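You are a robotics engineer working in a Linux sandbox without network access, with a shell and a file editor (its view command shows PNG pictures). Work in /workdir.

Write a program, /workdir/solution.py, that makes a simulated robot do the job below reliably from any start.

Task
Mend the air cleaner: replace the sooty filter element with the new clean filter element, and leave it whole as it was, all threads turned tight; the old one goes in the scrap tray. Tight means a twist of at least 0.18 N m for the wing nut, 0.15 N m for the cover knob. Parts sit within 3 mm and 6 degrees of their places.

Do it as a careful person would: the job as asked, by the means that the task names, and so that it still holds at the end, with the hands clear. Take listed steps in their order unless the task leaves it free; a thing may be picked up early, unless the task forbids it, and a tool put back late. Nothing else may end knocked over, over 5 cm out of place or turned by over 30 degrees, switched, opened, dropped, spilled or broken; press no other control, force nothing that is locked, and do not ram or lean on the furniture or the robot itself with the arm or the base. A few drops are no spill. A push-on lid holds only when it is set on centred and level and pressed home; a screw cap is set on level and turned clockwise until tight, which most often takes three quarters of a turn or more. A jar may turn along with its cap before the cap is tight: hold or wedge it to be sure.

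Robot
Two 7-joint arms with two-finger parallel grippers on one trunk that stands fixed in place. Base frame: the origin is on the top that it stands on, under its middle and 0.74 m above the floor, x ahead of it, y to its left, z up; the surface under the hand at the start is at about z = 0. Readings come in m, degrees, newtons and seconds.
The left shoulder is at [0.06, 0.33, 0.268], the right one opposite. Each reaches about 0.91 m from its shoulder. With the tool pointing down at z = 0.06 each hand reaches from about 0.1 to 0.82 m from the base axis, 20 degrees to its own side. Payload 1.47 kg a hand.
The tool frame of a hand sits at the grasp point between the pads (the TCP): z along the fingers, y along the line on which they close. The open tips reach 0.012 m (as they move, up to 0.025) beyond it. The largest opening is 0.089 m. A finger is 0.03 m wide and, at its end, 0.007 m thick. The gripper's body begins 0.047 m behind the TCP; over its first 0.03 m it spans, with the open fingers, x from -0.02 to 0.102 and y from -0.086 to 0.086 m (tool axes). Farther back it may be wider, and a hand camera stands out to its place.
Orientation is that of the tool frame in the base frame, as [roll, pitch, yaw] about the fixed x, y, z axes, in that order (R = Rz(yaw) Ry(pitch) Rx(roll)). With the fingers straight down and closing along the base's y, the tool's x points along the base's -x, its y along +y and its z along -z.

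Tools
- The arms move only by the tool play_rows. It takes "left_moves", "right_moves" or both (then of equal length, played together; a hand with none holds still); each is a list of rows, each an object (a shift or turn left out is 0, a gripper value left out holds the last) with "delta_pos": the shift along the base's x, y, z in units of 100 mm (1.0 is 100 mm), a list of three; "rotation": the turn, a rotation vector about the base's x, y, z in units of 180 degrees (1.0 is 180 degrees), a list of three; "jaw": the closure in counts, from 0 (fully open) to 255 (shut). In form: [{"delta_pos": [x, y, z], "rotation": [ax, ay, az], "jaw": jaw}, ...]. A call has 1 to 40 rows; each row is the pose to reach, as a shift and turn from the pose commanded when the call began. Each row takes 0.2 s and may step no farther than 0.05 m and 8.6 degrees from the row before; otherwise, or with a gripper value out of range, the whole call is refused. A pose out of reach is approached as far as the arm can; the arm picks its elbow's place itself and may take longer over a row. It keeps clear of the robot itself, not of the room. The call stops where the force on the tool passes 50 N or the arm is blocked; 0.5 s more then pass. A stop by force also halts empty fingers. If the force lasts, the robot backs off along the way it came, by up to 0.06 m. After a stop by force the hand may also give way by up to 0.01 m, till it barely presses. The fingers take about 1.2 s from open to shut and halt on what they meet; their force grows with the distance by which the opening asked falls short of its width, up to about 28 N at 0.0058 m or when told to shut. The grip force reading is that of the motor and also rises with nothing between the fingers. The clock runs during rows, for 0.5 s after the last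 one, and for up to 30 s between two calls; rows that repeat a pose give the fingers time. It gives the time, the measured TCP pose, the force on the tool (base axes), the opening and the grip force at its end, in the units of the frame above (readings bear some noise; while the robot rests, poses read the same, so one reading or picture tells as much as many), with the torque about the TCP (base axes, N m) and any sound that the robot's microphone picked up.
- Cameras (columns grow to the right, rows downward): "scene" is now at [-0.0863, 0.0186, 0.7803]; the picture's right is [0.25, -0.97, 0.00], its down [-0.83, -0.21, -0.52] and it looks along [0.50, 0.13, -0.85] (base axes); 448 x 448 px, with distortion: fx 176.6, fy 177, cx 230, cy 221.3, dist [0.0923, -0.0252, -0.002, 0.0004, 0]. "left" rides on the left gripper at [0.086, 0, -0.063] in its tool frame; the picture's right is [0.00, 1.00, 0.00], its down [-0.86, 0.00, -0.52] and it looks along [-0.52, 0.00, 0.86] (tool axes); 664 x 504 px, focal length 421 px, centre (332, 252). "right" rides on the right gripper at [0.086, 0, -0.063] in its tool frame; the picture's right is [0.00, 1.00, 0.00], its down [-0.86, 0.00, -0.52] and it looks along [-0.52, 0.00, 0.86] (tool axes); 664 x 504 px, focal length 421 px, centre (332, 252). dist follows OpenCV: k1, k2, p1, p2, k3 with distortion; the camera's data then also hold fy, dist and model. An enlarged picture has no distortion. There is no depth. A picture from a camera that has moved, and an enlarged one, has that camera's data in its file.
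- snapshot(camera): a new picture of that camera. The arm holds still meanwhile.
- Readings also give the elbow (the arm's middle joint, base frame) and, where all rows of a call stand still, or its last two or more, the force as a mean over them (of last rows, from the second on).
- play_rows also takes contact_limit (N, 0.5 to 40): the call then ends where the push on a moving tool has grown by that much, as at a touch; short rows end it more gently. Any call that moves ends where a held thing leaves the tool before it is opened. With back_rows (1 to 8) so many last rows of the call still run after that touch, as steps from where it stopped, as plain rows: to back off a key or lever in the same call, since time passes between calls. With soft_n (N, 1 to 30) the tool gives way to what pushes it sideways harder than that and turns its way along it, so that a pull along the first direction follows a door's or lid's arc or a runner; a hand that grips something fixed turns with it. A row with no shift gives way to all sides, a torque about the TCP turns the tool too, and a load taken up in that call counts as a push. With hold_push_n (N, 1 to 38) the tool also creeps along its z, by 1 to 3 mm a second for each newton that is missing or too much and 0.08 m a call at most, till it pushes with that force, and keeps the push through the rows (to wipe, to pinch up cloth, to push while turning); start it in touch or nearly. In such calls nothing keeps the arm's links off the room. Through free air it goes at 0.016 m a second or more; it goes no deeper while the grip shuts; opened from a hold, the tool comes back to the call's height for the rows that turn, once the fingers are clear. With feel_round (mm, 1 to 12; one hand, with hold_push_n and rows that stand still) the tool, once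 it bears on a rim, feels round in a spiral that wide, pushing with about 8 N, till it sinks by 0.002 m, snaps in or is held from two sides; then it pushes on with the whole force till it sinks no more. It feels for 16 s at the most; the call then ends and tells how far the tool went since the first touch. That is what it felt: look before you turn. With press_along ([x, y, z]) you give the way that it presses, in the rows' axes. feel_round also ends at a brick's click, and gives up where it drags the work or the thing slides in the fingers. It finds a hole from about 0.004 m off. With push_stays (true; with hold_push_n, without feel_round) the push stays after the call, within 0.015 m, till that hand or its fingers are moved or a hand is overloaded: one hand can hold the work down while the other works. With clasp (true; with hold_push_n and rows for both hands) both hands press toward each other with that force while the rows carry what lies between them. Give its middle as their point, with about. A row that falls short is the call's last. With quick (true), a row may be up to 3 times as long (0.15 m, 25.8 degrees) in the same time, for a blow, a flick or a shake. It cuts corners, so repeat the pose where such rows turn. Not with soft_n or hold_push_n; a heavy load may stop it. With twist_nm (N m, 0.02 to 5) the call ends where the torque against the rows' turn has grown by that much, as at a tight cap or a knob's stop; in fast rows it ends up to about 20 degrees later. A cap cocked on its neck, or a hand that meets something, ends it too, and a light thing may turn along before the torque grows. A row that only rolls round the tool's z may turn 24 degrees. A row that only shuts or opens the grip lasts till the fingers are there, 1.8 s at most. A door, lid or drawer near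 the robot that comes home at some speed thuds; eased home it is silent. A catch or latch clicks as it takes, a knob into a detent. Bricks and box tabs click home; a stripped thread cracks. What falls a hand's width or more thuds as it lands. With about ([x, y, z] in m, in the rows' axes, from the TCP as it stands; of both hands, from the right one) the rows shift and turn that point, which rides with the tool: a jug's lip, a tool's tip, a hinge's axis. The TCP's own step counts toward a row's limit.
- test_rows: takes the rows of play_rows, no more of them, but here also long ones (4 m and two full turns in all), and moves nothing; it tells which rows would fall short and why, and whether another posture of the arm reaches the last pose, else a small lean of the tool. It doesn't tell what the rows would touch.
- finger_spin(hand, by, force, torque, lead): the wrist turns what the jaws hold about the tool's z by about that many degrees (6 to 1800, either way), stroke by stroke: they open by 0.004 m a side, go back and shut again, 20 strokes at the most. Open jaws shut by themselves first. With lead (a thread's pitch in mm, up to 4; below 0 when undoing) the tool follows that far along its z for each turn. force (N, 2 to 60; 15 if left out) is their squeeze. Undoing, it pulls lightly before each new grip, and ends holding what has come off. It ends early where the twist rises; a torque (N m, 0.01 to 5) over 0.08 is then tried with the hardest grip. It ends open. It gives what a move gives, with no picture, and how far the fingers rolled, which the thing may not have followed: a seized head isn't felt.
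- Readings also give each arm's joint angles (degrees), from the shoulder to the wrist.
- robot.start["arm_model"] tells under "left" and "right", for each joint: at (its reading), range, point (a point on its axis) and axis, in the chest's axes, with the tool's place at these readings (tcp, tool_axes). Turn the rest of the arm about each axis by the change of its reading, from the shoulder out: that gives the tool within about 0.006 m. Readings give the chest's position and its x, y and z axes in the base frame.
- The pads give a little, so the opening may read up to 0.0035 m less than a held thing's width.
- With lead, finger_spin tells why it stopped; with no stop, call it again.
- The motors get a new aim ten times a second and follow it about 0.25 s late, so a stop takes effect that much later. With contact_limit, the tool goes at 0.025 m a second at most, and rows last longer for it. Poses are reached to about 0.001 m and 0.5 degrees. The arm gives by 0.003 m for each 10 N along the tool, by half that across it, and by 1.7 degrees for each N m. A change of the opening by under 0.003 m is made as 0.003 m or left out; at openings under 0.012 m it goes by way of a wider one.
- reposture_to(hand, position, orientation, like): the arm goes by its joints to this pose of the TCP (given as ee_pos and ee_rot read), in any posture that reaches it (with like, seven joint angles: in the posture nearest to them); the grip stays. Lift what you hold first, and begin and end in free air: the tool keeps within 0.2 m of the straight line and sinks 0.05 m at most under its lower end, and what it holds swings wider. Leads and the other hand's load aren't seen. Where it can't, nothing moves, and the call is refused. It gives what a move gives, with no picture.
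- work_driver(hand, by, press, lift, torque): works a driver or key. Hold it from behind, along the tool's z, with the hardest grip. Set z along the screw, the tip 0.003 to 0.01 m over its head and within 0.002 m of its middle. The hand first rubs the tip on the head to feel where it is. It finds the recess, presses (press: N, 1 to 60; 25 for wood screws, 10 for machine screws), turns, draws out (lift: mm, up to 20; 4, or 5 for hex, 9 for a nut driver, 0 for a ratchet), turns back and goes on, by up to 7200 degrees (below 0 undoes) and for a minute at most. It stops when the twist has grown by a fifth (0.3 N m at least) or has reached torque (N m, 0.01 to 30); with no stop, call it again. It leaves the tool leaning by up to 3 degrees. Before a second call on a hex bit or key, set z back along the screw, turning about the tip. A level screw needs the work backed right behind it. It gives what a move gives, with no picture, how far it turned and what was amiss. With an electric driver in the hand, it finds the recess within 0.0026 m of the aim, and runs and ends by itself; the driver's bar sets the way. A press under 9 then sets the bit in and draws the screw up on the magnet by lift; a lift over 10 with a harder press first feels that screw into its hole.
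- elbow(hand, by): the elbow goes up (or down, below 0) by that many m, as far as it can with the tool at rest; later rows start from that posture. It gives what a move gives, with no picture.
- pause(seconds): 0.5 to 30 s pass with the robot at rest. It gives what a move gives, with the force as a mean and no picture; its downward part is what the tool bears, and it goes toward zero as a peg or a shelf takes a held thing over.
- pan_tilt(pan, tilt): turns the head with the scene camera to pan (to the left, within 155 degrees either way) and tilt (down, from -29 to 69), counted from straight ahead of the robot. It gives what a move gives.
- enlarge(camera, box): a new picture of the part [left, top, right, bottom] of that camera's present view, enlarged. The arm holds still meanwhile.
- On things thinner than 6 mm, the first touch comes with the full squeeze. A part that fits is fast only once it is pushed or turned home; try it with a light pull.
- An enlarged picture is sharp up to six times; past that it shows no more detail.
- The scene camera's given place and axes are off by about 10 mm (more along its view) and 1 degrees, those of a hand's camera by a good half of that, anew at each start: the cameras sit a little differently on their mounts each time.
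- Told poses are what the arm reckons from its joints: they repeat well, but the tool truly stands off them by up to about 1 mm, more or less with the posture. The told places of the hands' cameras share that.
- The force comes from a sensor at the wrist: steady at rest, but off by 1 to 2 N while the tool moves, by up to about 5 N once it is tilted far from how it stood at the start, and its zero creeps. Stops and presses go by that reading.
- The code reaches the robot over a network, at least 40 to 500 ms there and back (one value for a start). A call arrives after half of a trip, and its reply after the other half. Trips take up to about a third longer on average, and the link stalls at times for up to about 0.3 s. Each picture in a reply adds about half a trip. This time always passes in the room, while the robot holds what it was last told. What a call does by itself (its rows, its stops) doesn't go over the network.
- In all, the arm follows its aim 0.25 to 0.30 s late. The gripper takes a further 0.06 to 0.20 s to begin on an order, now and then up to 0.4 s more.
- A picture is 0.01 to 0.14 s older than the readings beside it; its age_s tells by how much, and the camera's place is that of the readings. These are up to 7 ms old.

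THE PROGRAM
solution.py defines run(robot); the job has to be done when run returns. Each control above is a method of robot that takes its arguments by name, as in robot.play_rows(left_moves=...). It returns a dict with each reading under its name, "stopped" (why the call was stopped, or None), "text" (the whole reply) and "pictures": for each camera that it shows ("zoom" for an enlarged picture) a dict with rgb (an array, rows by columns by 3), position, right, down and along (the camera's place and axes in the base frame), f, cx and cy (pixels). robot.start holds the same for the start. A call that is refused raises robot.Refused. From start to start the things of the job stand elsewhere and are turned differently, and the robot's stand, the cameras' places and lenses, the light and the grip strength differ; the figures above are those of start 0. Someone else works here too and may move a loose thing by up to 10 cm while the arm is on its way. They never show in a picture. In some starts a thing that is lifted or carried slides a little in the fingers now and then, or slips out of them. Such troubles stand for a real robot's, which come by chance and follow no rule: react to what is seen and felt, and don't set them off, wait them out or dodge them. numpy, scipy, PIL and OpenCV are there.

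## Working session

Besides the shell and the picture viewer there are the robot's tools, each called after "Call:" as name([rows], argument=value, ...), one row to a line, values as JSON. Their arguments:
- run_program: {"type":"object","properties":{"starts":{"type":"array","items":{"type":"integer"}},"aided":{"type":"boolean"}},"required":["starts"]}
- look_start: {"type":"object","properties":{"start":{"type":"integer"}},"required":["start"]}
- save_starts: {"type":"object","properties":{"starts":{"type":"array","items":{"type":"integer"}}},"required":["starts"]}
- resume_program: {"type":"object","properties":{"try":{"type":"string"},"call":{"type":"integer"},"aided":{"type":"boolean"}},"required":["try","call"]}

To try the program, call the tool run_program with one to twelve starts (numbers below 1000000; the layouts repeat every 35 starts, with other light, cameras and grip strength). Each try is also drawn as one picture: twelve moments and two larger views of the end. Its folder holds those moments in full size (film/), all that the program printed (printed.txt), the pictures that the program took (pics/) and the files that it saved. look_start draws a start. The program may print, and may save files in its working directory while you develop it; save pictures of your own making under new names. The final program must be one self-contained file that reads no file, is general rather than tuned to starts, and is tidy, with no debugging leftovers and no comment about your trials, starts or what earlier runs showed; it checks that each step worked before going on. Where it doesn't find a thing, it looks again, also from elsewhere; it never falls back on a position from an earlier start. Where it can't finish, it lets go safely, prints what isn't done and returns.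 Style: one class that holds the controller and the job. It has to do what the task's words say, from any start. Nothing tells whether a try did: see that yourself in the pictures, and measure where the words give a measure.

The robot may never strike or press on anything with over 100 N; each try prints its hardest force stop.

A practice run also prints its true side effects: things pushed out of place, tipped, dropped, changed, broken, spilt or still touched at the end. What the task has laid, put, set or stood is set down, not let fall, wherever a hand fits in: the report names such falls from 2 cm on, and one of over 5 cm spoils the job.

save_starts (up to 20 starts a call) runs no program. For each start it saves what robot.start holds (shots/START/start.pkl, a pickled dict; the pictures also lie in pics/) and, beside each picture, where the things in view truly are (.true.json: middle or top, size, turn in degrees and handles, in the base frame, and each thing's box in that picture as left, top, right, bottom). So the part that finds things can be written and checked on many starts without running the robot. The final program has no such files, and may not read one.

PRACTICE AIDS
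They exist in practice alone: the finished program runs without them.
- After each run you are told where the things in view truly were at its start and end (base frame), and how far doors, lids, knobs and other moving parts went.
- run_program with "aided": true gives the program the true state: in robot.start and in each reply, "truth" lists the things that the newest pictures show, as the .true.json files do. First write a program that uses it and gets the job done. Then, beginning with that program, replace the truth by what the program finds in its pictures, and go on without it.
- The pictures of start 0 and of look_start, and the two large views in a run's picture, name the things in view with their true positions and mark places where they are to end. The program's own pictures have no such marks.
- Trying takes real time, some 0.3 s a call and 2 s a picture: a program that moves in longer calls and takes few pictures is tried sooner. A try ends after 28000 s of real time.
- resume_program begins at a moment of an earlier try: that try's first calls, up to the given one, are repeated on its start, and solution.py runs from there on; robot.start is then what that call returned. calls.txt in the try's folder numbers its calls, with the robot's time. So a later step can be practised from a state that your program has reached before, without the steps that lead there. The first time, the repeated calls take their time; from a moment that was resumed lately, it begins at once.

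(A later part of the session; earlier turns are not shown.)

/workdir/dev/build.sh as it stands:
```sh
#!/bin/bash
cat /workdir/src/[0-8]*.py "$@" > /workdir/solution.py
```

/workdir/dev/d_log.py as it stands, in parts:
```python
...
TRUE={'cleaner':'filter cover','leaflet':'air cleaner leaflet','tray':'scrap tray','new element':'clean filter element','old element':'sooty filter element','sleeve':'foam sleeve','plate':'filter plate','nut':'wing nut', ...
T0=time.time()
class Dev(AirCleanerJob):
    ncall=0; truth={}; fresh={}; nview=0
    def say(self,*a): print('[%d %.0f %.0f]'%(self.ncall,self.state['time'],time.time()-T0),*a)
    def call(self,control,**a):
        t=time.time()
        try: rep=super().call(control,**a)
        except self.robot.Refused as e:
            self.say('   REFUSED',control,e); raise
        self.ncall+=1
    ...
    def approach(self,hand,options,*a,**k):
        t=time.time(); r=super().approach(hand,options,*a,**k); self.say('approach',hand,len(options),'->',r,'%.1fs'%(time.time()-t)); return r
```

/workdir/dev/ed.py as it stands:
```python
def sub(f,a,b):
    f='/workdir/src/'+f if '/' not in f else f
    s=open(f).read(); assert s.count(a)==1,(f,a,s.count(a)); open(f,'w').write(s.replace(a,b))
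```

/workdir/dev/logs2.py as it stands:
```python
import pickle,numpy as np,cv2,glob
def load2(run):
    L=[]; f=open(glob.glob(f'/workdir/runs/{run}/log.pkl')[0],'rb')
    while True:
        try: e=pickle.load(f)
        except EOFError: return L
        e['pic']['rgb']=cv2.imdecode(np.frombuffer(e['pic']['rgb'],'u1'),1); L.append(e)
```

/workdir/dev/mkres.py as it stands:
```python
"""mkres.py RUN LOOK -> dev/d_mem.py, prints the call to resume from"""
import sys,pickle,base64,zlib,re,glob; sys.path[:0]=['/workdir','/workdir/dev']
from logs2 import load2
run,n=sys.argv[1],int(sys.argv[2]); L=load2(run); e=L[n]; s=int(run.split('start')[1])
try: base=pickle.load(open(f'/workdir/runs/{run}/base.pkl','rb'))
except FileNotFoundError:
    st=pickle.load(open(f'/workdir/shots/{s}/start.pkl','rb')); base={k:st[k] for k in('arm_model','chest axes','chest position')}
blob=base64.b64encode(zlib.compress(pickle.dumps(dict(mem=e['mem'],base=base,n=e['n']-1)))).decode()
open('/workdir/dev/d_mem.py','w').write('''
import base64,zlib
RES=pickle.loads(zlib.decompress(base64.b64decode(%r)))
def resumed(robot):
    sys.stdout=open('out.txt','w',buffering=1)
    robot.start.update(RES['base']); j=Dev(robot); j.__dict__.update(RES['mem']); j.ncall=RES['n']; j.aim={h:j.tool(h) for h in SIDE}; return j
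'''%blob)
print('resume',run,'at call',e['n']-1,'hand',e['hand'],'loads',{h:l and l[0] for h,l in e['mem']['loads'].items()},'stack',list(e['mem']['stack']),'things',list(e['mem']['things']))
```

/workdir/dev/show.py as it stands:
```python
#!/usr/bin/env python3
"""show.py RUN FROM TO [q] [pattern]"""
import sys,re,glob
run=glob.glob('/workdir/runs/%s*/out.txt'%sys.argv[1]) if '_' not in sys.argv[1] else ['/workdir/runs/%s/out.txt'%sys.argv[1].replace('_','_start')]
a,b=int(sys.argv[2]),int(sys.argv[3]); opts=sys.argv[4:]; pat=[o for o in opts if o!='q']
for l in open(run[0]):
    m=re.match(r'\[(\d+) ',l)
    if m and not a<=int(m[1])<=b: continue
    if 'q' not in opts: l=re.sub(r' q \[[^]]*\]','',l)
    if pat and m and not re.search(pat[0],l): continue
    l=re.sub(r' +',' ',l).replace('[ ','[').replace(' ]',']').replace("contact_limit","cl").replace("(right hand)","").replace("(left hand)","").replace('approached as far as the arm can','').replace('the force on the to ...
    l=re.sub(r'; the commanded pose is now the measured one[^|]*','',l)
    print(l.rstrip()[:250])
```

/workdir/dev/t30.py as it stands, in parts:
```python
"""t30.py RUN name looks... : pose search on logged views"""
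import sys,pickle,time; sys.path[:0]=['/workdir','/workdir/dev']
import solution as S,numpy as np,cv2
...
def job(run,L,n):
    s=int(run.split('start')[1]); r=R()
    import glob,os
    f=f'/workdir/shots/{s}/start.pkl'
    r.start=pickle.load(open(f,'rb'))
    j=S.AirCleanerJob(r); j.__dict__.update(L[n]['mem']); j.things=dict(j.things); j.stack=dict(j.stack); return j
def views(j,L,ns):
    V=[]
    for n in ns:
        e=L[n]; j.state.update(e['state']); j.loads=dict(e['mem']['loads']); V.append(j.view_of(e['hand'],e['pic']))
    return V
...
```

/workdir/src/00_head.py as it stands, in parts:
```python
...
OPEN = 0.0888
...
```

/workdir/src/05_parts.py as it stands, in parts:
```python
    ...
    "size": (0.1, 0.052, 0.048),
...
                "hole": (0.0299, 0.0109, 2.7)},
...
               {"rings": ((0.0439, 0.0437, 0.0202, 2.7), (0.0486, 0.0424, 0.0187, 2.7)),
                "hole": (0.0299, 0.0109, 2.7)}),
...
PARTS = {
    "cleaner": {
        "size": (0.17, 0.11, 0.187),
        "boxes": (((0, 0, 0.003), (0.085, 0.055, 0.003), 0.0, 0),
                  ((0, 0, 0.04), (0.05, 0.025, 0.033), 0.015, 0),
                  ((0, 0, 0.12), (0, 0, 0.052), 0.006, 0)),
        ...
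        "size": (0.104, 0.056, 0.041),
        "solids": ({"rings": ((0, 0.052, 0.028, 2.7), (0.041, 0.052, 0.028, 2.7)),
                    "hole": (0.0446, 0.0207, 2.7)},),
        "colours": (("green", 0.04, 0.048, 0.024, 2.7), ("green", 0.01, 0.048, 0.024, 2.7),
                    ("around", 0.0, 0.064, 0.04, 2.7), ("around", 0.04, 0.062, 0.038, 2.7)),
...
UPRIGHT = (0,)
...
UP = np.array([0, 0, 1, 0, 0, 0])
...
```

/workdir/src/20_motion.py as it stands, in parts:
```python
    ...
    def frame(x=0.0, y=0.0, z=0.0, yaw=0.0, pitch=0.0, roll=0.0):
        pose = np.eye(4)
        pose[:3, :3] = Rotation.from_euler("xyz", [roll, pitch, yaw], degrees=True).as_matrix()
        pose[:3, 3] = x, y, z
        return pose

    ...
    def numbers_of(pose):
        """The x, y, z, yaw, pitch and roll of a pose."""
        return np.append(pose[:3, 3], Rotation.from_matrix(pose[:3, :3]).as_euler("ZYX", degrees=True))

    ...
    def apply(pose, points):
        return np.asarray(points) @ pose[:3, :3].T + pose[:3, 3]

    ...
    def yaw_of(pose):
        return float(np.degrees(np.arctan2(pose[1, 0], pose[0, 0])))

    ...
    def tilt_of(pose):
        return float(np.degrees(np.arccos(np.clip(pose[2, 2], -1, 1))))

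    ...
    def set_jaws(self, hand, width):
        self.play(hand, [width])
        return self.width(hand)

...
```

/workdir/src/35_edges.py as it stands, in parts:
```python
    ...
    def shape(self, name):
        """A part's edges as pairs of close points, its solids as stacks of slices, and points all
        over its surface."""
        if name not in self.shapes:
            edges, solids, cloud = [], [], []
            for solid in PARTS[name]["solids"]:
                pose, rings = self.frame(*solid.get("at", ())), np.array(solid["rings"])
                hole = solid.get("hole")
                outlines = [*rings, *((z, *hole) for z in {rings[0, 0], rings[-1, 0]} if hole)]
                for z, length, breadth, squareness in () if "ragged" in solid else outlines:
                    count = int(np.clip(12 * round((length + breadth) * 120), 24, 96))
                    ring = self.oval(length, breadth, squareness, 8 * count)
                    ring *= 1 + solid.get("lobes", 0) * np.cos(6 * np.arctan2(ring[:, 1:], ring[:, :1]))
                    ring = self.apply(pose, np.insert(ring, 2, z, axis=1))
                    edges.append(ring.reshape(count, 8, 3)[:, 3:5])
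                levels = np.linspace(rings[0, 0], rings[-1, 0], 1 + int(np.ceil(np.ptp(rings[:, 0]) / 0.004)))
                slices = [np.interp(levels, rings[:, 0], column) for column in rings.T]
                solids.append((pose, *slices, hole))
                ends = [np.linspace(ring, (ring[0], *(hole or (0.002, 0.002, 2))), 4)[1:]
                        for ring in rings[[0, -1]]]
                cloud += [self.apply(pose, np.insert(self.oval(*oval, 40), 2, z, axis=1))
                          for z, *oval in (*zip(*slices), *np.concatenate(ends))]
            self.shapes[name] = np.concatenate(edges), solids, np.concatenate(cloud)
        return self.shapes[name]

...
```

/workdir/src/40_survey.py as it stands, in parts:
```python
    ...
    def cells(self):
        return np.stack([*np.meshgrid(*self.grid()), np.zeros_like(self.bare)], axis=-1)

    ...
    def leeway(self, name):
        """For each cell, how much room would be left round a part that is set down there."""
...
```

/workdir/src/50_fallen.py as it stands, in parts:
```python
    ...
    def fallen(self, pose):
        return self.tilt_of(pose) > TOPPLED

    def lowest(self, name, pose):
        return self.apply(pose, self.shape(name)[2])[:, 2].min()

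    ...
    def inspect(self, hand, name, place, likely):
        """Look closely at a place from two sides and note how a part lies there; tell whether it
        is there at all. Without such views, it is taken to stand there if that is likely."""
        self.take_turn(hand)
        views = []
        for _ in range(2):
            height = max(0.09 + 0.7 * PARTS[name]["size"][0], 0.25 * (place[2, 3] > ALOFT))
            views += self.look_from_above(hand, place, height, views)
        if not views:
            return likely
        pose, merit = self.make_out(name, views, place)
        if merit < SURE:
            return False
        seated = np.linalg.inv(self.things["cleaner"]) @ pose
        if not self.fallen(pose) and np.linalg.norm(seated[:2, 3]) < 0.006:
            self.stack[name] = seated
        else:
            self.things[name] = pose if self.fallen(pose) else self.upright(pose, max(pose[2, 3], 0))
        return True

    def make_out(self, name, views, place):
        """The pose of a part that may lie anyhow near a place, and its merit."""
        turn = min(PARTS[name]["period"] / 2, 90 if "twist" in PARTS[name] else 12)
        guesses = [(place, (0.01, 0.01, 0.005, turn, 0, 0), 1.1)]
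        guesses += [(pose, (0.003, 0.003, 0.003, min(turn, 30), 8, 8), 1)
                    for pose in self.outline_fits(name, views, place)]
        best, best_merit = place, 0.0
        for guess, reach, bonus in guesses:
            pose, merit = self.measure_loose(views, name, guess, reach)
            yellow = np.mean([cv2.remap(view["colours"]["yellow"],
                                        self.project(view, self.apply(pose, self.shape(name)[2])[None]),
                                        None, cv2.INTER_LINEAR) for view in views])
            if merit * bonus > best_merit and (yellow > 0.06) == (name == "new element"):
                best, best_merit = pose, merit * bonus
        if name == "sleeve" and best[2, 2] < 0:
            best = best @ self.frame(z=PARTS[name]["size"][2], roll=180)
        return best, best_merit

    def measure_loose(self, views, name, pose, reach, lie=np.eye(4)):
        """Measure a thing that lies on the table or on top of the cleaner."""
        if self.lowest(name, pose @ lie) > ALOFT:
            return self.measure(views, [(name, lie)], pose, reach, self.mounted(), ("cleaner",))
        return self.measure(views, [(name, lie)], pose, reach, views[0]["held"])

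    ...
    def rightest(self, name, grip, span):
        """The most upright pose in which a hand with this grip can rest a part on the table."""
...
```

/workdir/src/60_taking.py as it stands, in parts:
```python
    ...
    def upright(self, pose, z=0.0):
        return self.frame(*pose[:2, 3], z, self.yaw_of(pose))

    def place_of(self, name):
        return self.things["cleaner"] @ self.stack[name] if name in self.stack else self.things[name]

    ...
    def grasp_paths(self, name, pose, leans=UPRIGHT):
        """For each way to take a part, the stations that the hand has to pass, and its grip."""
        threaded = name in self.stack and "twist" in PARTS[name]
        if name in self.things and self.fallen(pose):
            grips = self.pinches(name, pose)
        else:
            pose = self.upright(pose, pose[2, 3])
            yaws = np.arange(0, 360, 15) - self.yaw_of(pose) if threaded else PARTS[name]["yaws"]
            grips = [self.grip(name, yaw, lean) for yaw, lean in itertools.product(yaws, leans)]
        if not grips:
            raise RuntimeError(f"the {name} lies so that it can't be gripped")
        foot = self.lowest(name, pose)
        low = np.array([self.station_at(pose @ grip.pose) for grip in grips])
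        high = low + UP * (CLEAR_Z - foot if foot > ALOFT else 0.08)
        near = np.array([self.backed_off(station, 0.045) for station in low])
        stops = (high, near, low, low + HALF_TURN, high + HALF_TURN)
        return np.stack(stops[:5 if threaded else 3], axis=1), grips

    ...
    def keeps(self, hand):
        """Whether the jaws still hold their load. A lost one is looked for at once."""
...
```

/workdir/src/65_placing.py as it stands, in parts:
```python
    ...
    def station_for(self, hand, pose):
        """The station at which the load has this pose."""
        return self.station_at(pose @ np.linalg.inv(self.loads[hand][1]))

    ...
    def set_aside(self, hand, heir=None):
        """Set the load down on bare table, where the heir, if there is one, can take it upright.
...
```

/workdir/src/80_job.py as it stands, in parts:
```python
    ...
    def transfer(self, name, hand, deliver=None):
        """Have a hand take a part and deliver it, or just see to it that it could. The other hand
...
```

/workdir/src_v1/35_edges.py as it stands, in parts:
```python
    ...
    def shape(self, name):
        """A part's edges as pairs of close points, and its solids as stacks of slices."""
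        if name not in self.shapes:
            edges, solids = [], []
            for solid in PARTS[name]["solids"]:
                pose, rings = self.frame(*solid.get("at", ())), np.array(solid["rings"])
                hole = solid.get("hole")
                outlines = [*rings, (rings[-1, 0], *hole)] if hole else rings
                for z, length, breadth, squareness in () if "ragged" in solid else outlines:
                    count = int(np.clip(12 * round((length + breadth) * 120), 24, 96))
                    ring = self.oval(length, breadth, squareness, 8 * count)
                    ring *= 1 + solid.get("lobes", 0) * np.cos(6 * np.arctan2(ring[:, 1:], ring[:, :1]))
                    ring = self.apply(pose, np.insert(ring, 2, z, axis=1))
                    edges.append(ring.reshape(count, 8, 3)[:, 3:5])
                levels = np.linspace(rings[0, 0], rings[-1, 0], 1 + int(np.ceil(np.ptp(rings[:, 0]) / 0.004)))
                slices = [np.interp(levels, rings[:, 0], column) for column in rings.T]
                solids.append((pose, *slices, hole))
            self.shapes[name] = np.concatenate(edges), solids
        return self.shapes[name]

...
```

View /workdir/pics/s.png

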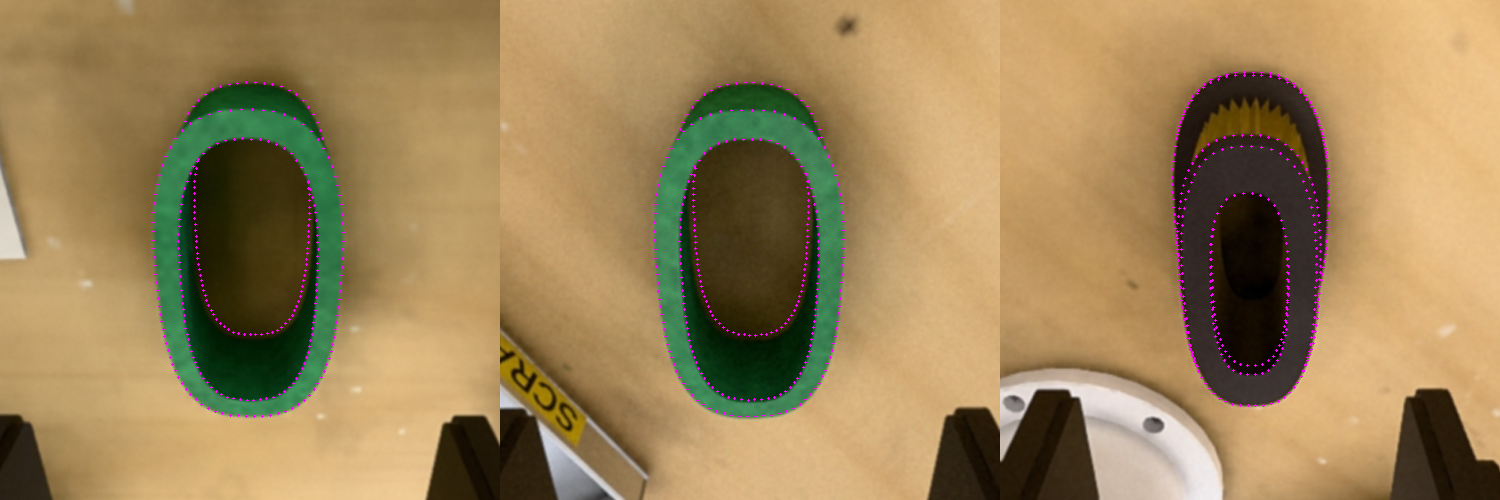

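```bash
cd /workdir; cat > /tmp/e5.py <<'EOF'
import sys; sys.path.insert(0,'/workdir/dev')
from ed import sub
sub('35_edges.py','''                outlines = [*rings, *((z, *hole) for z in {rings[0, 0], rings[-1, 0]} if hole)]
''','''                outlines = [*rings, (rings[-1, 0], *hole)] if hole else rings
''')
P='05_parts.py'
sub(P,'''    "solids": ({"rings": ((0, 0.0497, 0.0262, 2.7), (0.004, 0.0497, 0.0262, 2.7)),
                "hole": (0.0299, 0.0109, 2.7)},
               {"rings": ((0.004, 0.042, 0.018, 2.7), (0.044, 0.042, 0.018, 2.7)), "ragged": True},
''','''    "solids": ({"rings": ((0, 0.0497, 0.0262, 2.7), (0.004, 0.0497, 0.0262, 2.7))},
               {"rings": ((0.004, 0.042, 0.018, 2.7), (0.044, 0.042, 0.018, 2.7)), "ragged": True},
''')
sub(P,'''        "solids": ({"rings": ((0, 0.052, 0.028, 2.7), (0.041, 0.052, 0.028, 2.7)),
                    "hole": (0.0446, 0.0207, 2.7)},),
''','''        "solids": ({"rings": ((0, 0.052, 0.028, 2.7),), "hole": (0.0461, 0.0222, 2.7)},
                   {"rings": ((0, 0.052, 0.028, 2.7), (0.041, 0.052, 0.028, 2.7)),
                    "hole": (0.0461, 0.0222, 2.7), "ragged": True},
                   {"rings": ((0.041, 0.052, 0.028, 2.7),), "hole": (0.0446, 0.0207, 2.7)}),
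''')
sub('50_fallen.py','''        if name == "sleeve" and best[2, 2] < 0:
            best = best @ self.frame(z=PARTS[name]["size"][2], roll=180)
        return best, best_merit
''','''        return self.frame(z=max(0, -self.lowest(name, best))) @ best, best_merit
''')
sub('50_fallen.py','self.upright(pose, max(pose[2, 3], 0))','self.upright(pose, pose[2, 3])')
EOF
python3 /tmp/e5.py; dev/build.sh; cat > /tmp/v.py <<'EOF'
import sys; sys.path[:0]=['/workdir','/workdir/dev']
from t30 import *
for run,n,name in (('025_start57',25,'sleeve'),('027_start39',29,'sleeve')):
    L=load2(run); j=job(run,L,n); v=views(j,L,[n])[0]; p=j.things[name]
    for d in (0,0.0005,0.001,0.0015,0.002,0.0025,0.003):
        for k in (0,1): S.PARTS['sleeve']['solids'][k]['hole']=(0.0446+d,0.0207+d,2.7)
        j.shapes={}; print(d,'%.2f'%j.measure_loose([v],name,p,(0.016, 0.016, 0.0015, 20, 0, 0))[1],'flipped %.2f'%j.measure_loose([v],name,p,(0.016, 0.016, 0.0015, 20, 0, 0),j.frame(z=0.041,roll=180))[1])
EOF
python3 /tmp/v.py; python3 dev/t30.py 027_69 sleeve 28 30 | head -9
```

```text
0 0.75 flipped 0.75
0.0005 0.74 flipped 0.62
0.001 0.77 flipped 0.47
0.0015 0.96 flipped 0.46
0.002 0.94 flipped 0.47
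0.0025 0.81 flipped 0.46
0.003 0.78 flipped 0.46
0 0.77 flipped 0.77
0.0005 0.73 flipped 0.65
0.001 0.77 flipped 0.50
0.0015 0.95 flipped 0.50
0.002 0.95 flipped 0.50
0.0025 0.81 flipped 0.51
0.003 0.78 flipped 0.50
[{'name': 'foam sleeve', 'centre': [0.456, 0.349, 0.028], 'size': [0.104, 0.056, 0.041], 'yaw': 0.0, 'tilt': 90, 'foot_top_z': [-0.003, 0.059]}]
search [  0.4545   0.3475   0.     174.       0.       0.    ] 0.7351072430610657
   [  0.455   0.348   0.    174.      0.      0.   ] tilt 0 -> [0.4558 0.3446 0.0214] tilt 0 low 0.0009 merit 0.24 0.7s
   [  0.457   0.33    0.028   0.061  -3.095 -89.966] tilt 90 -> [0.4572 0.35   0.0261] tilt 90 low -0.0023 merit 0.69 0.8s
   [ 0.458  0.371  0.028 -0.323 -3.653 90.564] tilt 91 -> [0.4573 0.35   0.0261] tilt 90 low -0.0023 merit 0.62 1.0s
   [ 0.455  0.346 -0.004  0.985  0.564 -6.084] tilt 6 -> [0.4568 0.3456 0.0165] tilt 6 low -0.0085 merit 0.21 0.8s
   [  0.455   0.351   0.042   0.04   -0.551 176.132] tilt 176 -> [0.4573 0.3445 0.0199] tilt 174 low -0.0048 merit 0.24 1.2s
   [  0.487   0.352   0.04   75.645 -79.808 -69.683] tilt 86 -> [0.465  0.3505 0.042 ] tilt 82 low -0.0119 merit 0.19 1.5s
[  0.4571   0.3295   0.0284  -0.3001  -3.181  -89.8455] 0.6923076923076923 7.494701147079468
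```

```bash
cd /workdir; sed -i 's/(0.0461, 0.0222, 2.7)/(0.0463, 0.0224, 2.7)/' src/05_parts.py; python3 dev/mkres.py 025_start57 29;  python3 dev/mkres.py 025_start57 28; python3 dev/mkres.py 027_start39 40; python3 dev/mkres.py 027_start39 39; python3 dev/show.py 027_39 355 375 | cut -c1-260; ls runs/025_start57; cat dev/d_x.py | head -30
```

```text
resume 025_start57 at call 293 hand right loads {'left': None, 'right': None} stack [] things ['cleaner', 'leaflet', 'tray', 'new element', 'knob', 'cover', 'nut', 'plate', 'sleeve', 'old element']
resume 025_start57 at call 288 hand right loads {'left': None, 'right': None} stack [] things ['cleaner', 'leaflet', 'tray', 'new element', 'knob', 'cover', 'nut', 'plate', 'sleeve', 'old element']
resume 027_start39 at call 372 hand right loads {'left': None, 'right': None} stack [] things ['cleaner', 'leaflet', 'tray', 'knob', 'cover', 'nut', 'plate', 'sleeve', 'old element', 'new element']
resume 027_start39 at call 359 hand right loads {'left': None, 'right': None} stack [] things ['cleaner', 'leaflet', 'tray', 'knob', 'cover', 'nut', 'plate', 'sleeve', 'new element', 'old element']
[355 669 1165] play r 4 [0.1905 -0.4682 0.1756 -82.5] w 0.0584 0.1 F [-0.2 0.2 -0.8] Tz 0.0
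[356 673 1171] play r 17 [0.3443 0.0841 0.1901 -2.5] w 0.0584 0.0 F [-0.4 0.2 -1.1] Tz 0.0
[357 675 1173] play r 6 [0.2698 0.0883 0.1351 44.8] w 0.0584 0.1 F [-0.5 0.2 -0.8] Tz 0.01
[357 675 1173] approach right 2 -> 0 14.1s
[358 676 1174] play r 1 [0.2703 0.0883 0.1356 44.6] w 0.0584 0.0 F [-0.3 0.1 -0.8] Tz 0.0
[360 677 1177] look 39 right [0.2702 0.0883 0.1355 44.6 0.1]
[360 677 1178] measure new element shift [-0.6 0.3 0.3 -0.3 0. 0.] merit 0.87 err [-0.6 -0.5 0.3 -0.5] 0.6s
[361 678 1179] play r 1 [0.2687 0.0886 0.1364 44.6] w 0.0584 0.0 F [-0.3 0. -0.8] Tz 0.0
[362 679 1180] play r 1 [0.2691 0.0891 0.1015 44.6] w 0.0584 0.1 F [-0.5 0.2 -0.5] Tz 0.01
[363 682 1183] play r 9 {'cl': 6} [0.2686 0.0891 0.056 44.6] w 0.0584 0.1 F [-0.4 0.2 -0.6] Tz 0.01
[364 683 1185] play r 1 [0.2688 0.089 0.0563 44.6] w 0.04 27.9 F [-0.2 0.1 -0.5] Tz 0.01
[365 686 1190] play r 8 [0.2686 0.0888 0.1362 44.6] w 0.04 27.9 F [-0.2 0. -1.4] Tz 0.0
[366 687 1193] play r 4 [0.2686 0.0888 0.2683 44.6] w 0.0071 1.7 F [-0.1 -0.1 -0.9] Tz 0.01 heard: thud | stopped in row 4 : the held thing left the tool
[368 689 1195] approach right 2 -> None 5.8s
[369 690 1198] play r 2 [0.2686 0.0888 0.2683 44.6] w 0.0 22.9 F [-0.2 -0.1 -0.8] Tz 0.01
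[370 692 1200] play r 4 [0.2688 0.0884 0.1358 44.6] w 0.0 23.0 F [-0.3 0.4 -1.1] Tz 0.0
[370 692 1200] approach right 2 -> 0 4.3s
[371 694 1202] play r 1 [0.2686 0.0882 0.136 44.6] w 0.058 0.0 F [-0.5 0.1 -0.9] Tz 0.01
[373 695 1205] look 40 right [0.2686 0.0882 0.136 44.6 0.1]
[373 695 1206] measure new element shift [-2.2 -10.9 0.2 -4.4 0. 0.] merit 0.27 err [-1.5 -6.5 9.2 -7.8] tilt 99 0.7s
[374 698 1209] play r 4 [0.2684 0.0886 0.2602 44.6] w 0.0575 0.1 F [-0.3 0.3 -1.2] Tz -0.01
[375 699 1211] play r 2 [0.2949 0.104 0.2595 30.] w 0.058 0.2 F [-0.3 0.6 -1.] Tz 0.01
[375 699 1211] approach right 48 -> 4 5.2s
GAVE UP the new element could not be moved to its place
Not finished: the new element could not be moved to its place. Not put in place: new element, sleeve, plate, nut, cover, knob.
calls.txt
film
film.png
log.pkl
out.txt
pics
printed.txt
solution.py
def rows_for(j,hand,steps):
    origin=j.aim[hand]; rows=[]; last=np.zeros(3)
    for s in steps:
        pose=j.tool_frame(s); turn=Rotation.from_matrix(pose[:3,:3]@origin[:3,:3].T).as_rotvec()/np.pi
        if np.linalg.norm(turn-last)>1: turn*=1-2/np.linalg.norm(turn)
        last=turn; rows.append({"delta_pos":(10*(pose[:3,3]-origin[:3,3])).round(6).tolist(),"rotation":turn.round(6).tolist()})
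    return rows
def run(robot):
    sys.stdout=open('out.txt','w',buffering=1)
    j=Dev(robot); rng=np.random.default_rng(1); out=[]
    views=[j.view_of(h,robot.start["pictures"][h]) for h in SIDE]+[j.glance_back(h) for h in SIDE]
    j.take_stock(views,("cleaner","leaflet"))
    for h in SIDE: j.rest(h)
    for hand in SIDE:
        j.rest(j.other(hand)); sg=SIDE[hand]
        for st,w,targets in (((0.17,-0.12,0.40,0,0),0.058,'other'),((0.17,-0.12,0.40,180,0),OPEN,'other'),((0.2,0.05,0.40,90,0),0.058,'mast'),((0.2,0.05,0.40,-90,0),0.03,'mast'),((0.2,0.15,0.40,0,0),0.058,'own'),((0.3,0.4,0.40,0,0),0.058,'own')):
            if not j.swing_to(hand,j.mirrored(hand,[st])): continue
            j.set_jaws(hand,w); here=j.station(hand)
            for i in range(32):
                c={'other':(0.06,-0.33*sg),'mast':(0,0),'own':(0.06,0.33*sg)}[targets]
                z=rng.uniform(0.04,0.3); a=np.arctan2(here[1]-c[1],here[0]-c[0])+rng.uniform(-1,1)
                yaw=here[3]+rng.uniform(-100,100); R={'other':0.22,'mast':0.2,'own':0.27}[targets]
                mid=np.array([c[0]+R*np.cos(a),c[1]+R*np.sin(a),z,yaw,rng.choice([0,0,0,25,-25])]); end=mid.copy(); end[:2]-=np.array([np.cos(a),np.sin(a)])*0.18
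                steps=list(np.linspace(here,mid,16)[1:])+list(np.linspace(mid,end,26)[1:])
                t=time.time()
                try: r=robot.test_rows(**{hand+'_moves':rows_for(j,hand,steps)})
                except robot.Refused as e: print('REF',e); continue
                out.append(dict(hand=hand,q=j.posture(hand),qo=j.posture(j.other(hand)),w=w,wo=j.width(j.other(hand)),here=here,steps=steps,text=r['text'],kind=targets))
                if i<2: print(round(time.time()-t,2),list(r),r['text'][:900])
            pickle.dump(out,open('probe.pkl','wb'))
```

```bash
cd /workdir; cat >> dev/d_log.py <<'EOF'
    def tr(self,name):
        t=self.fresh.get(TRUE[name]); return t and 'TRUE %s yaw %s tilt %s'%(t['centre'],t['yaw'],t['tilt'])
    def make_out(self,name,views,place):
        p,m=super().make_out(name,views,place); self.say('MADE OUT',name,self.apply(p,(0,0,PARTS[name]['size'][2]/2)),'yaw %.0f tilt %.0f merit %.2f'%(self.yaw_of(p),self.tilt_of(p),m),self.tr(name)); return p,m
    def line_up(self,hand,name,leans):
        p,g=super().line_up(hand,name,leans)
        self.say('LINE UP',hand,name,None if p is None else (p[2].round(3),'span %.4f price %.1f after %.0f'%(g.span,g.price,self.tilt_of(self.rightest(name,g.pose,g.span))))); return p,g
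    def take(self,hand,name,leans):
        r=super().take(hand,name,leans); self.say('TAKE',hand,name,r); return r
    def set_down(self,hand,pose):
        self.say('SET DOWN',self.loads[hand][0],'tilt %.0f'%self.tilt_of(pose),self.station_for(hand,pose).round(3)); r=super().set_down(hand,pose); self.say('SET DOWN ->',r); return r
    def fit(self,hand):
        n=self.loads[hand][0]; r=super().fit(hand); self.say('FIT',n,r); return r
    def scrap(self,hand):
        r=super().scrap(hand); self.say('SCRAP',r); return r
    def find(self,hand,name):
        self.say('FIND',name); super().find(hand,name); self.say('FOUND',name,'stack' if name in self.stack else '',self.numbers_of(self.place_of(name)).round(3))
EOF
cat > dev/d_x.py <<'EOF'
def run(robot):
    j=resumed(robot); hand='right'
    try:
        j.find(hand,'new element')
        j.transfer('new element',hand,j.fit)
        print('DONE')
    except Exception:
        import traceback; traceback.print_exc(file=sys.stdout)
EOF
python3 dev/mkres.py 027_start39 40; dev/build.sh dev/d_log.py dev/d_mem.py dev/d_x.py; cat dev/show.py
```

```text
resume 027_start39 at call 372 hand right loads {'left': None, 'right': None} stack [] things ['cleaner', 'leaflet', 'tray', 'knob', 'cover', 'nut', 'plate', 'sleeve', 'old element', 'new element']
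#!/usr/bin/env python3
"""show.py RUN FROM TO [q] [pattern]"""
import sys,re,glob
run=glob.glob('/workdir/runs/%s*/out.txt'%sys.argv[1]) if '_' not in sys.argv[1] else ['/workdir/runs/%s/out.txt'%sys.argv[1].replace('_','_start')]
a,b=int(sys.argv[2]),int(sys.argv[3]); opts=sys.argv[4:]; pat=[o for o in opts if o!='q']
for l in open(run[0]):
    m=re.match(r'\[(\d+) ',l)
    if m and not a<=int(m[1])<=b: continue
    if 'q' not in opts: l=re.sub(r' q \[[^]]*\]','',l)
    if pat and m and not re.search(pat[0],l): continue
    l=re.sub(r' +',' ',l).replace('[ ','[').replace(' ]',']').replace("contact_limit","cl").replace("(right hand)","").replace("(left hand)","").replace('approached as far as the arm can','').replace('the force on the tool changed by as much as was asked','TOUCH').replace('the torque grew by the amount asked','TWIST')
    l=re.sub(r'; the commanded pose is now the measured one[^|]*','',l)
    print(l.rstrip()[:250])
```

Call:
resume_program(try="027_start39", call=372, aided=true)

```text
start 39: the program ran to its end; ended at 818 s after 68 calls; force stops 0; side effects: none; picture: runs/029_start39/film.png
truly, at the start (base frame, m): clean filter element middle [0.205, -0.303, 0.024], turned -138.0 degrees; filter cover middle [0.1, -0.12, 0.123], turned 90.0 degrees; cover knob middle [0.1, -0.12, 0.176], turned 90.0 degrees; scrap tray top [0.079, -0.514, 0.004], turned 77.0 degrees
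truly, at the end (base frame, m): clean filter element middle [0.1, -0.12, 0.102], turned 90.0 degrees; foam sleeve middle [0.24, -0.553, 0.021], turned 45.0 degrees; filter plate middle [0.008, 0.152, 0.007], turned -133.0 degrees; filter cover middle [0.16, 0.079, 0.045], turned 90.0 degrees; wing nut middle [0.262, -0.149, 0.01], turned -136.0 degrees; cover knob middle [0.231, -0.059, 0.009], turned -150.0 degrees; sooty filter element middle [0.091, -0.533, 0.028], turned -103.0 degrees; scrap tray top [0.079, -0.514, 0.004], turned 77.0 degrees; air cleaner leaflet middle [-0.162, -0.148, 0.133], turned 88.0 degrees
```

```bash
cd /workdir; python3 dev/show.py 029_39 0 9999 | cut -c1-220
```

```text
[372 695 888] FIND new element
[373 697 890] play r 4 [0.2686 0.0885 0.26 44.6] w 0.0575 0.0 F [-0.2 0. -1.2] Tz 0.01
[374 698 891] play r 2 [0.2942 0.1043 0.2595 30.] w 0.058 0.1 F [-0.6 0.2 -1.] Tz 0.0
[374 698 891] approach right 48 -> 4 3.8s
[376 699 894] look 0 right [0.2939 0.1043 0.2599 30.2 -0.2 -0.3]
[376 699 894] search new element 1 [0.2776 0.0888 0. 48.] 0.61 err [1.6 2.8 9. 0.] tilt 99 0.1s
[377 701 897] play r 2 [0.3036 0.1038 0.2603 29.7] w 0.058 0.2 F [-0.4 0.1 -1.2] Tz 0.0
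[378 702 898] play r 3 [0.3039 0.1039 0.1606 29.7] w 0.058 0.1 F [-0.3 0.2 -1.] Tz 0.01
[378 702 898] approach right 48 -> 4 3.9s
[380 703 900] look 1 right [0.3038 0.1036 0.1601 29.7 0.1 0.]
[381 708 906] play r 16 [0.2777 0.0587 0.1601 -89.9] w 0.058 0.1 F [-0.1 0.2 -1.1] Tz 0.0
[381 708 906] approach right 48 -> 36 6.3s
[383 709 909] look 2 right [0.2777 0.0589 0.1601 -89.7 0.1 0.]
[383 709 911] measure new element shift [-5.8 2. 2.5 -0.4 0. 0.] merit 0.29 err [-3.8 -0.1 11.5 -0.4] tilt 99 0.6s
[383 709 911] measure new element shift [-0. -0.6 0.1 -1.1 -0.2 0.5] merit 0.82 err [-1.8 -0.1 35.4 -0.8] tilt 99 0.7s
[383 709 912] measure new element shift [3.8 -3.9 -3.4 -8.5 3.4 1.6] merit 0.35 err [1. -0.4 34.8 -4.3] tilt 99 0.9s
[383 709 913] measure new element shift [-2.3 -1.8 -4.4 11.1 11.5 -0.7] merit 0.23 err [1.9 3.3 32.9 15.5] tilt 99 0.8s
[383 709 914] measure new element shift [2.4 1.3 2.5 11.3 0.1 0.4] merit 0.29 err [-4. -1.2 13.7 -14.2] tilt 99 0.6s
[383 709 914] measure new element shift [4.5 3.7 1.4 4.8 -3.3 1.3] merit 0.41 err [-4.7 1.2 53.4 0.4] tilt 99 0.6s
[383 709 914] MADE OUT new element [0.2742 0.0859 0.0235] yaw -133 tilt 99 merit 0.82 TRUE [0.276, 0.086, 0.023] yaw -132.0 tilt 99
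[383 709 914] FOUND new element [0.257 0.102 0.027 -132.788 -2.91 -99.375]
[384 719 924] play r 20 [0.2776 0.0847 0.1599 47.1] w 0.058 0.0 F [0. 0.5 -0.8] Tz 0.01
[385 720 925] play r 1 [0.2769 0.0846 0.1214 47.] w 0.058 0.1 F [-0.4 0.4 -1.1] Tz 0.01
[385 720 925] approach right 13 -> 0 10.2s
[386 721 926] play r 1 [0.2768 0.0845 0.1211 47.] w 0.0648 0.1 F [-0.3 0.4 -0.8] Tz 0.01
[388 722 928] look 3 right [0.2768 0.0845 0.1211 47. 2.9 9.4]
[388 722 929] measure new element shift [-0.1 0.4 -0.6 -0.1 0. 0.] merit 0.70 err [-1.5 -0.2 35.8 -0.9] tilt 99 0.6s
[388 722 929] LINE UP right new element (array([0.277, 0.084, 0.041, 47.098, 2.91 , 9.375]), 'span 0.0486 price 7.5 after 36')
[389 724 931] play r 1 [0.2782 0.0844 0.121 47.] w 0.0648 0.1 F [-0.2 0.5 -0.8] Tz 0.01
[390 725 932] play r 1 [0.2829 0.0797 0.0858 47.] w 0.0648 0.0 F [0. 0.6 -0.7] Tz 0.02
[391 728 934] play r 9 {'cl': 6} [0.2778 0.0838 0.041 47.] w 0.0648 0.0 F [-0.3 0.4 -1.2] Tz 0.01
[392 730 938] play r 1 [0.2778 0.0839 0.0413 47.] w 0.0476 27.5 F [-0.4 0.4 -0.7] Tz 0.01
[393 732 942] play r 8 [0.2776 0.0842 0.1211 47.] w 0.0476 26.9 F [-0.3 0.7 -1.9] Tz 0.01
[393 732 942] TAKE right new element True
[394 732 951] test every row is in reach
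[395 737 953] play r 4 [0.2772 0.0835 0.2578 47.] w 0.0476 27.7 F [-0.3 0.3 -2.] Tz -0.01
[396 743 964] play r 26 [-0.1247 0.1812 0.2581 -92.7] w 0.0476 27.3 F [-0.1 0.5 -1.7] Tz 0.05
[396 743 964] approach right 48 -> 35 18.8s
[398 744 968] look 4 right [-0.1246 0.1812 0.2578 -92.6 -9. -54.5]
[398 744 969] measure new element shift [1. -0.4 -0.3 -0.3 0.5 0.] merit 0.72 err [0.4 -0.6 23.3 -0.2] tilt 36 1.4s
[398 744 969] SET DOWN new element tilt 36 [-0.125 0.18 0.048 -86.629 8.646 -54.849]
[399 747 973] play r 3 [-0.1246 0.1797 0.258 -86.8] w 0.0476 27.1 F [0.4 1. -1.5] Tz 0.11
[400 748 977] play r 5 [-0.1251 0.1803 0.0826 -86.8] w 0.0476 27.9 F [0.3 1.1 -1.6] Tz 0.11
[401 751 980] play r 8 {'cl': 4} [-0.125 0.1802 0.0541 -86.8] w 0.0476 27.5 F [0.2 0.7 -1.5] Tz 0.09
[402 752 983] play r 6 {'cl': 3} [-0.1246 0.1797 0.0477 -86.8] w 0.0476 27.3 F [0.2 0.8 -0.3] Tz 0.1 stopped in row 5 : TOUCH; the commanded pose now lies on the row's line, as far along as the tool got
[403 754 984] play r 1 [-0.1247 0.1797 0.0477 -86.8] w 0.0652 0.0 F [0.3 0.8 -1.] Tz 0.09
[404 755 986] play r 3 [-0.0972 0.1874 0.0681 -86.8] w 0.0652 0.1 F [0.4 0.8 -0.8] Tz 0.09
[405 756 987] play r 2 [-0.0975 0.1874 0.1274 -86.8] w 0.0648 0.1 F [0.1 0.7 -0.9] Tz 0.08
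[405 756 987] SET DOWN -> True
[405 756 987] FIND new element
[406 758 990] play r 4 [-0.0973 0.1871 0.2604 -86.8] w 0.0652 0.0 F [0.5 1.1 -1.1] Tz 0.14
[407 762 994] play r 16 [-0.1 0.1684 0.2594 -30.] w 0.0652 0.0 F [-0.1 0.6 -1.] Tz 0.0
[407 762 994] approach right 48 -> 44 6.6s
[409 763 996] look 5 right [-0.1003 0.1685 0.2599 -30.1 -0.2 -0.]
[409 763 996] search new element 1 [-0.1169 0.1838 0. 90.] 0.60 err [-0.9 -3.2 0. -0.] 0.1s
[410 765 998] play r 2 [-0.0907 0.1692 0.2601 -30.1] w 0.0652 0.0 F [-0.2 0.5 -0.8] Tz 0.0
[411 766 1000] play r 3 [-0.0911 0.1693 0.1601 -30.1] w 0.0652 0.0 F [-0.1 0.4 -0.9] Tz 0.01
[411 766 1000] approach right 48 -> 44 3.4s
[413 767 1003] look 6 right [-0.0909 0.1692 0.1602 -30.1 0.2 0.1]
[414 772 1008] play r 16 [-0.116 0.214 0.1599 90.4] w 0.0652 0.1 F [-0.2 0.4 -0.9] Tz 0.0
[414 772 1008] approach right 48 -> 12 5.5s
[416 773 1011] look 7 right [-0.1162 0.2139 0.16 90.3 0.1 -0.]
[416 773 1013] measure new element shift [2.3 -0.6 -0.1 -0. 0. 0.] merit 0.87 err [-0.2 -0.9 -0.1 -0.] 0.7s
[416 773 1013] measure new element shift [-0.1 -0.1 -0.2 -1. 0.6 -1.] merit 0.87 err [-0.2 -0.9 -0.1 0.] 0.6s
[416 773 1014] measure new element shift [-0.2 3.4 2.8 -4.7 7.5 2.6] merit 0.44 err [6. -1.3 45.1 -0.9] 0.7s
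[416 773 1015] measure new element shift [3.4 -4.1 2.5 -15.7 1.7 -0.3] merit 0.27 err [1.8 2.6 34.6 -23.7] 1.1s
[416 773 1016] measure new element shift [4. -1.7 -2.6 -3.5 -2.7 2.] merit 0.29 err [0.4 9.1 40.3 13.] 0.9s
[416 773 1017] measure new element shift [-3.1 -3.2 -2.6 17.3 -10.2 -1.2] merit 0.30 err [-0.7 -5.7 19.6 7.3] 0.9s
[416 773 1017] MADE OUT new element [-0.1162 0.1861 0.024] yaw 90 tilt 0 merit 0.96 TRUE [-0.116, 0.187, 0.024] yaw 90.0 tilt 0
[416 773 1017] FOUND new element [-0.116 0.186 0. 89.99 0. 0.]
[416 773 1017] FIT new element False
[417 780 1024] play r 2 [-0.1166 0.1867 0.16 89.7] w 0.0652 0.1 F [-0.5 0.4 -0.7] Tz 0.0
[418 781 1024] play r 1 [-0.1171 0.1856 0.1357 89.8] w 0.0652 0.1 F [-0.6 0.2 -1.3] Tz 0.01
[418 781 1024] approach right 2 -> 0 7.4s
[419 783 1025] play r 1 [-0.1171 0.1857 0.1356 89.7] w 0.058 0.1 F [-0.3 0.4 -0.8] Tz 0.01
[421 784 1027] look 8 right [-0.1171 0.1857 0.1357 89.7 0. 0.]
[421 784 1028] measure new element shift [0.5 -0.7 0.2 0.1 0. 0.] merit 0.85 err [0.4 -0.4 0.2 0.1] 0.5s
[421 784 1028] LINE UP right new element (array([-0.116, 0.187, 0.056, 90.081, 0. , 0.]), 'span 0.0400 price 0.0 after 0')
[422 785 1029] play r 1 [-0.1155 0.1873 0.1365 90.2] w 0.058 0.0 F [-0.6 0.5 -1.] Tz 0.01
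[423 786 1030] play r 1 [-0.1161 0.1872 0.1015 90.3] w 0.058 0.1 F [-0.2 0.4 -0.8] Tz 0.02
[424 789 1033] play r 9 {'cl': 6} [-0.1149 0.1865 0.0566 90.2] w 0.058 0.0 F [-0.3 0.3 -0.9] Tz 0.01
[425 790 1034] play r 1 [-0.115 0.1877 0.0562 90.3] w 0.04 27.8 F [-0.3 0.1 -0.5] Tz 0.02
[426 792 1038] play r 8 [-0.1153 0.1871 0.1367 90.3] w 0.04 27.4 F [-0.4 0.6 -1.3] Tz 0.0
[426 792 1038] TAKE right new element True
[427 796 1045] play r 5 [-0.0661 0.1603 0.2934 113.1] w 0.04 28.5 F [-0.2 0.3 -1.4] Tz 0.0
[428 799 1051] play r 11 [0.1114 -0.1257 0.2757 79.9] w 0.04 27.7 F [-0.5 0.7 -1.2] Tz 0.01
[429 800 1052] play r 2 [0.0991 -0.1203 0.269 89.9] w 0.04 27.9 F [-0.4 0.5 -1.3] Tz 0.0
[429 800 1052] approach right 2 -> 0 14.3s
[431 801 1055] look 9 right [0.0992 -0.1202 0.269 89.8 -0.1 -0.]
[431 801 1058] measure new element shift [-0.3 -0.1 0.1 -0.2 0.3 0.] merit 0.84 err [-0.7 0.4 0.1 -0.4] 3.0s
[431 801 1058] measure cleaner shift [0.1 -0.2 0.2 -0. 0. 0.] merit 0.91 err [-61. -199.2 0. -0.3] 0.2s
[432 805 1063] play r 1 [0.099 -0.12 0.2675 90.3] w 0.04 28.6 F [-0.7 0.7 -1.5] Tz 0.0
[433 806 1064] play r 1 [0.0991 -0.12 0.2379 90.3] w 0.04 27.7 F [-0.3 0.4 -1.4] Tz 0.0
[434 812 1073] play r 25 {'cl': 4} [0.099 -0.1197 0.139 90.3] w 0.04 28.4 F [-0.5 0.6 -1.2] Tz 0.01
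[435 813 1076] play r 6 {'cl': 3} [0.0993 -0.1194 0.1344 90.3] w 0.04 27.8 F [-0.4 0.4 -0.1] Tz 0.0 stopped in row 5 : TOUCH; the commanded pose now lies on the row's line, as far along as the tool got
[436 815 1077] play r 1 [0.0993 -0.1194 0.1344 90.3] w 0.0584 0.0 F [-0.4 0.4 -0.9] Tz 0.0
[437 816 1078] play r 3 [0.0987 -0.1204 0.1698 90.3] w 0.0584 0.1 F [-0.7 0.5 -0.8] Tz -0.01
[438 817 1079] play r 2 [0.0986 -0.1202 0.2317 90.3] w 0.0584 0.0 F [-0.9 0.3 -0.9] Tz 0.0
[440 818 1081] look 10 right [0.0985 -0.1199 0.2317 90.3 -0.1 -0.]
[440 818 1082] measure cleaner shift [0.2 0.1 0.2 0. 0. 0.] merit 0.82 err [-61.2 -199. 0. -0.2] 0.2s
[440 818 1082] measure new element shift [-0.2 0. -0.1 0.3 0.5 0.2] merit 0.77 err [-1.1 -0. -0.1 0.1] 0.3s
[440 818 1082] FIT new element True
DONE
```

```bash
cd /workdir; cp runs/027_start39/log.pkl /tmp/l.pkl; python3 dev/mkres.py 029_start39 10; cat > dev/d_x.py <<'EOF'
def drop(j,hand,name,z,lean,roll):
    while not j.take(hand,name,UPRIGHT): pass
    lee=j.leeway(name); cells=j.cells(); reach=np.linalg.norm(cells[...,:2]-j.arms[hand]['points'][1,:2],axis=-1)
    lee=lee*(np.abs(reach-0.42)<0.12); x,y,_=cells[np.unravel_index(lee.argmax(),lee.shape)]
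    k=j.approach(hand,[[(x,y,z,yaw,lean,roll)] for yaw in range(0,360,45)])
    j.say('DROP',name,x,y,lee.max(),k); j.set_jaws(hand,OPEN); j.call('pause',seconds=1.5); j.keeps(hand)
def right(j,hand,name):
    for n in range(5):
        if not j.fallen(j.place_of(name)): j.say('UPRIGHT',name,'after',n); return
        if j.loads[hand] or j.take(hand,name,UPRIGHT): j.set_aside(hand,hand)
def run(robot):
    j=resumed(robot); hand='right'; j.stack['new element']=j.frame(z=0.078)
    for name,z,lean,roll in (('nut',0.1,40,30),('knob',0.12,50,0),('plate',0.16,0,60),('cover',0.2,0,55)):
        try:
            drop(j,hand,name,z,lean,roll); right(j,hand,name)
        except Exception:
            import traceback; traceback.print_exc(file=sys.stdout)
            if j.loads[hand]: break
EOF
sed -i 's/class Dev(AirCleanerJob):/class Dev(AirCleanerJob):/' dev/d_log.py; dev/build.sh dev/d_log.py dev/d_mem.py dev/d_x.py; tail -3 runs/029_start39/calls.txt
```

```text
resume 029_start39 at call 439 hand right loads {'left': None, 'right': None} stack ['new element'] things ['cleaner', 'leaflet', 'tray', 'knob', 'cover', 'nut', 'plate', 'sleeve', 'old element']
438 816.9 s play_rows
439 818.0 s pause
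440 818.1 s snapshot
```

```bash
cd /workdir; python3 dev/mkres.py 027_start39 40; sed -i "s/; j.stack\['new element'\]=j.frame(z=0.078)/; j.things['new element']=j.frame(0.257,0.102,0.027,-132.788,-2.91,-99.375)/" dev/d_x.py; dev/build.sh dev/d_log.py dev/d_mem.py dev/d_x.py
```

```text
resume 027_start39 at call 372 hand right loads {'left': None, 'right': None} stack [] things ['cleaner', 'leaflet', 'tray', 'knob', 'cover', 'nut', 'plate', 'sleeve', 'old element', 'new element']
```

Call:
resume_program(try="027_start39", call=372, aided=true)

```text
start 39: the program ran to its end; ended at 1540 s after 406 calls; force stops 0; side effects: none; picture: runs/030_start39/film.png
truly, at the start (base frame, m): clean filter element middle [0.205, -0.303, 0.024], turned -138.0 degrees; filter cover middle [0.1, -0.12, 0.123], turned 90.0 degrees; cover knob middle [0.1, -0.12, 0.176], turned 90.0 degrees; scrap tray top [0.079, -0.514, 0.004], turned 77.0 degrees
truly, at the end (base frame, m): clean filter element middle [0.276, 0.086, 0.023], turned -132.0 degrees; foam sleeve middle [0.24, -0.553, 0.021], turned 45.0 degrees; filter plate middle [0.008, 0.151, 0.007], turned -134.0 degrees; filter cover middle [-0.171, -0.469, 0.045], turned -134.0 degrees; wing nut middle [0.26, -0.158, 0.01], turned 171.0 degrees; sooty filter element middle [0.091, -0.533, 0.028], turned -103.0 degrees; scrap tray top [0.079, -0.514, 0.004], turned 77.0 degrees; scrap tray middle [0.079, -0.514, 0.013], turned 77.0 degrees; air cleaner leaflet middle [-0.162, -0.147, 0.133], turned 88.0 degrees
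```

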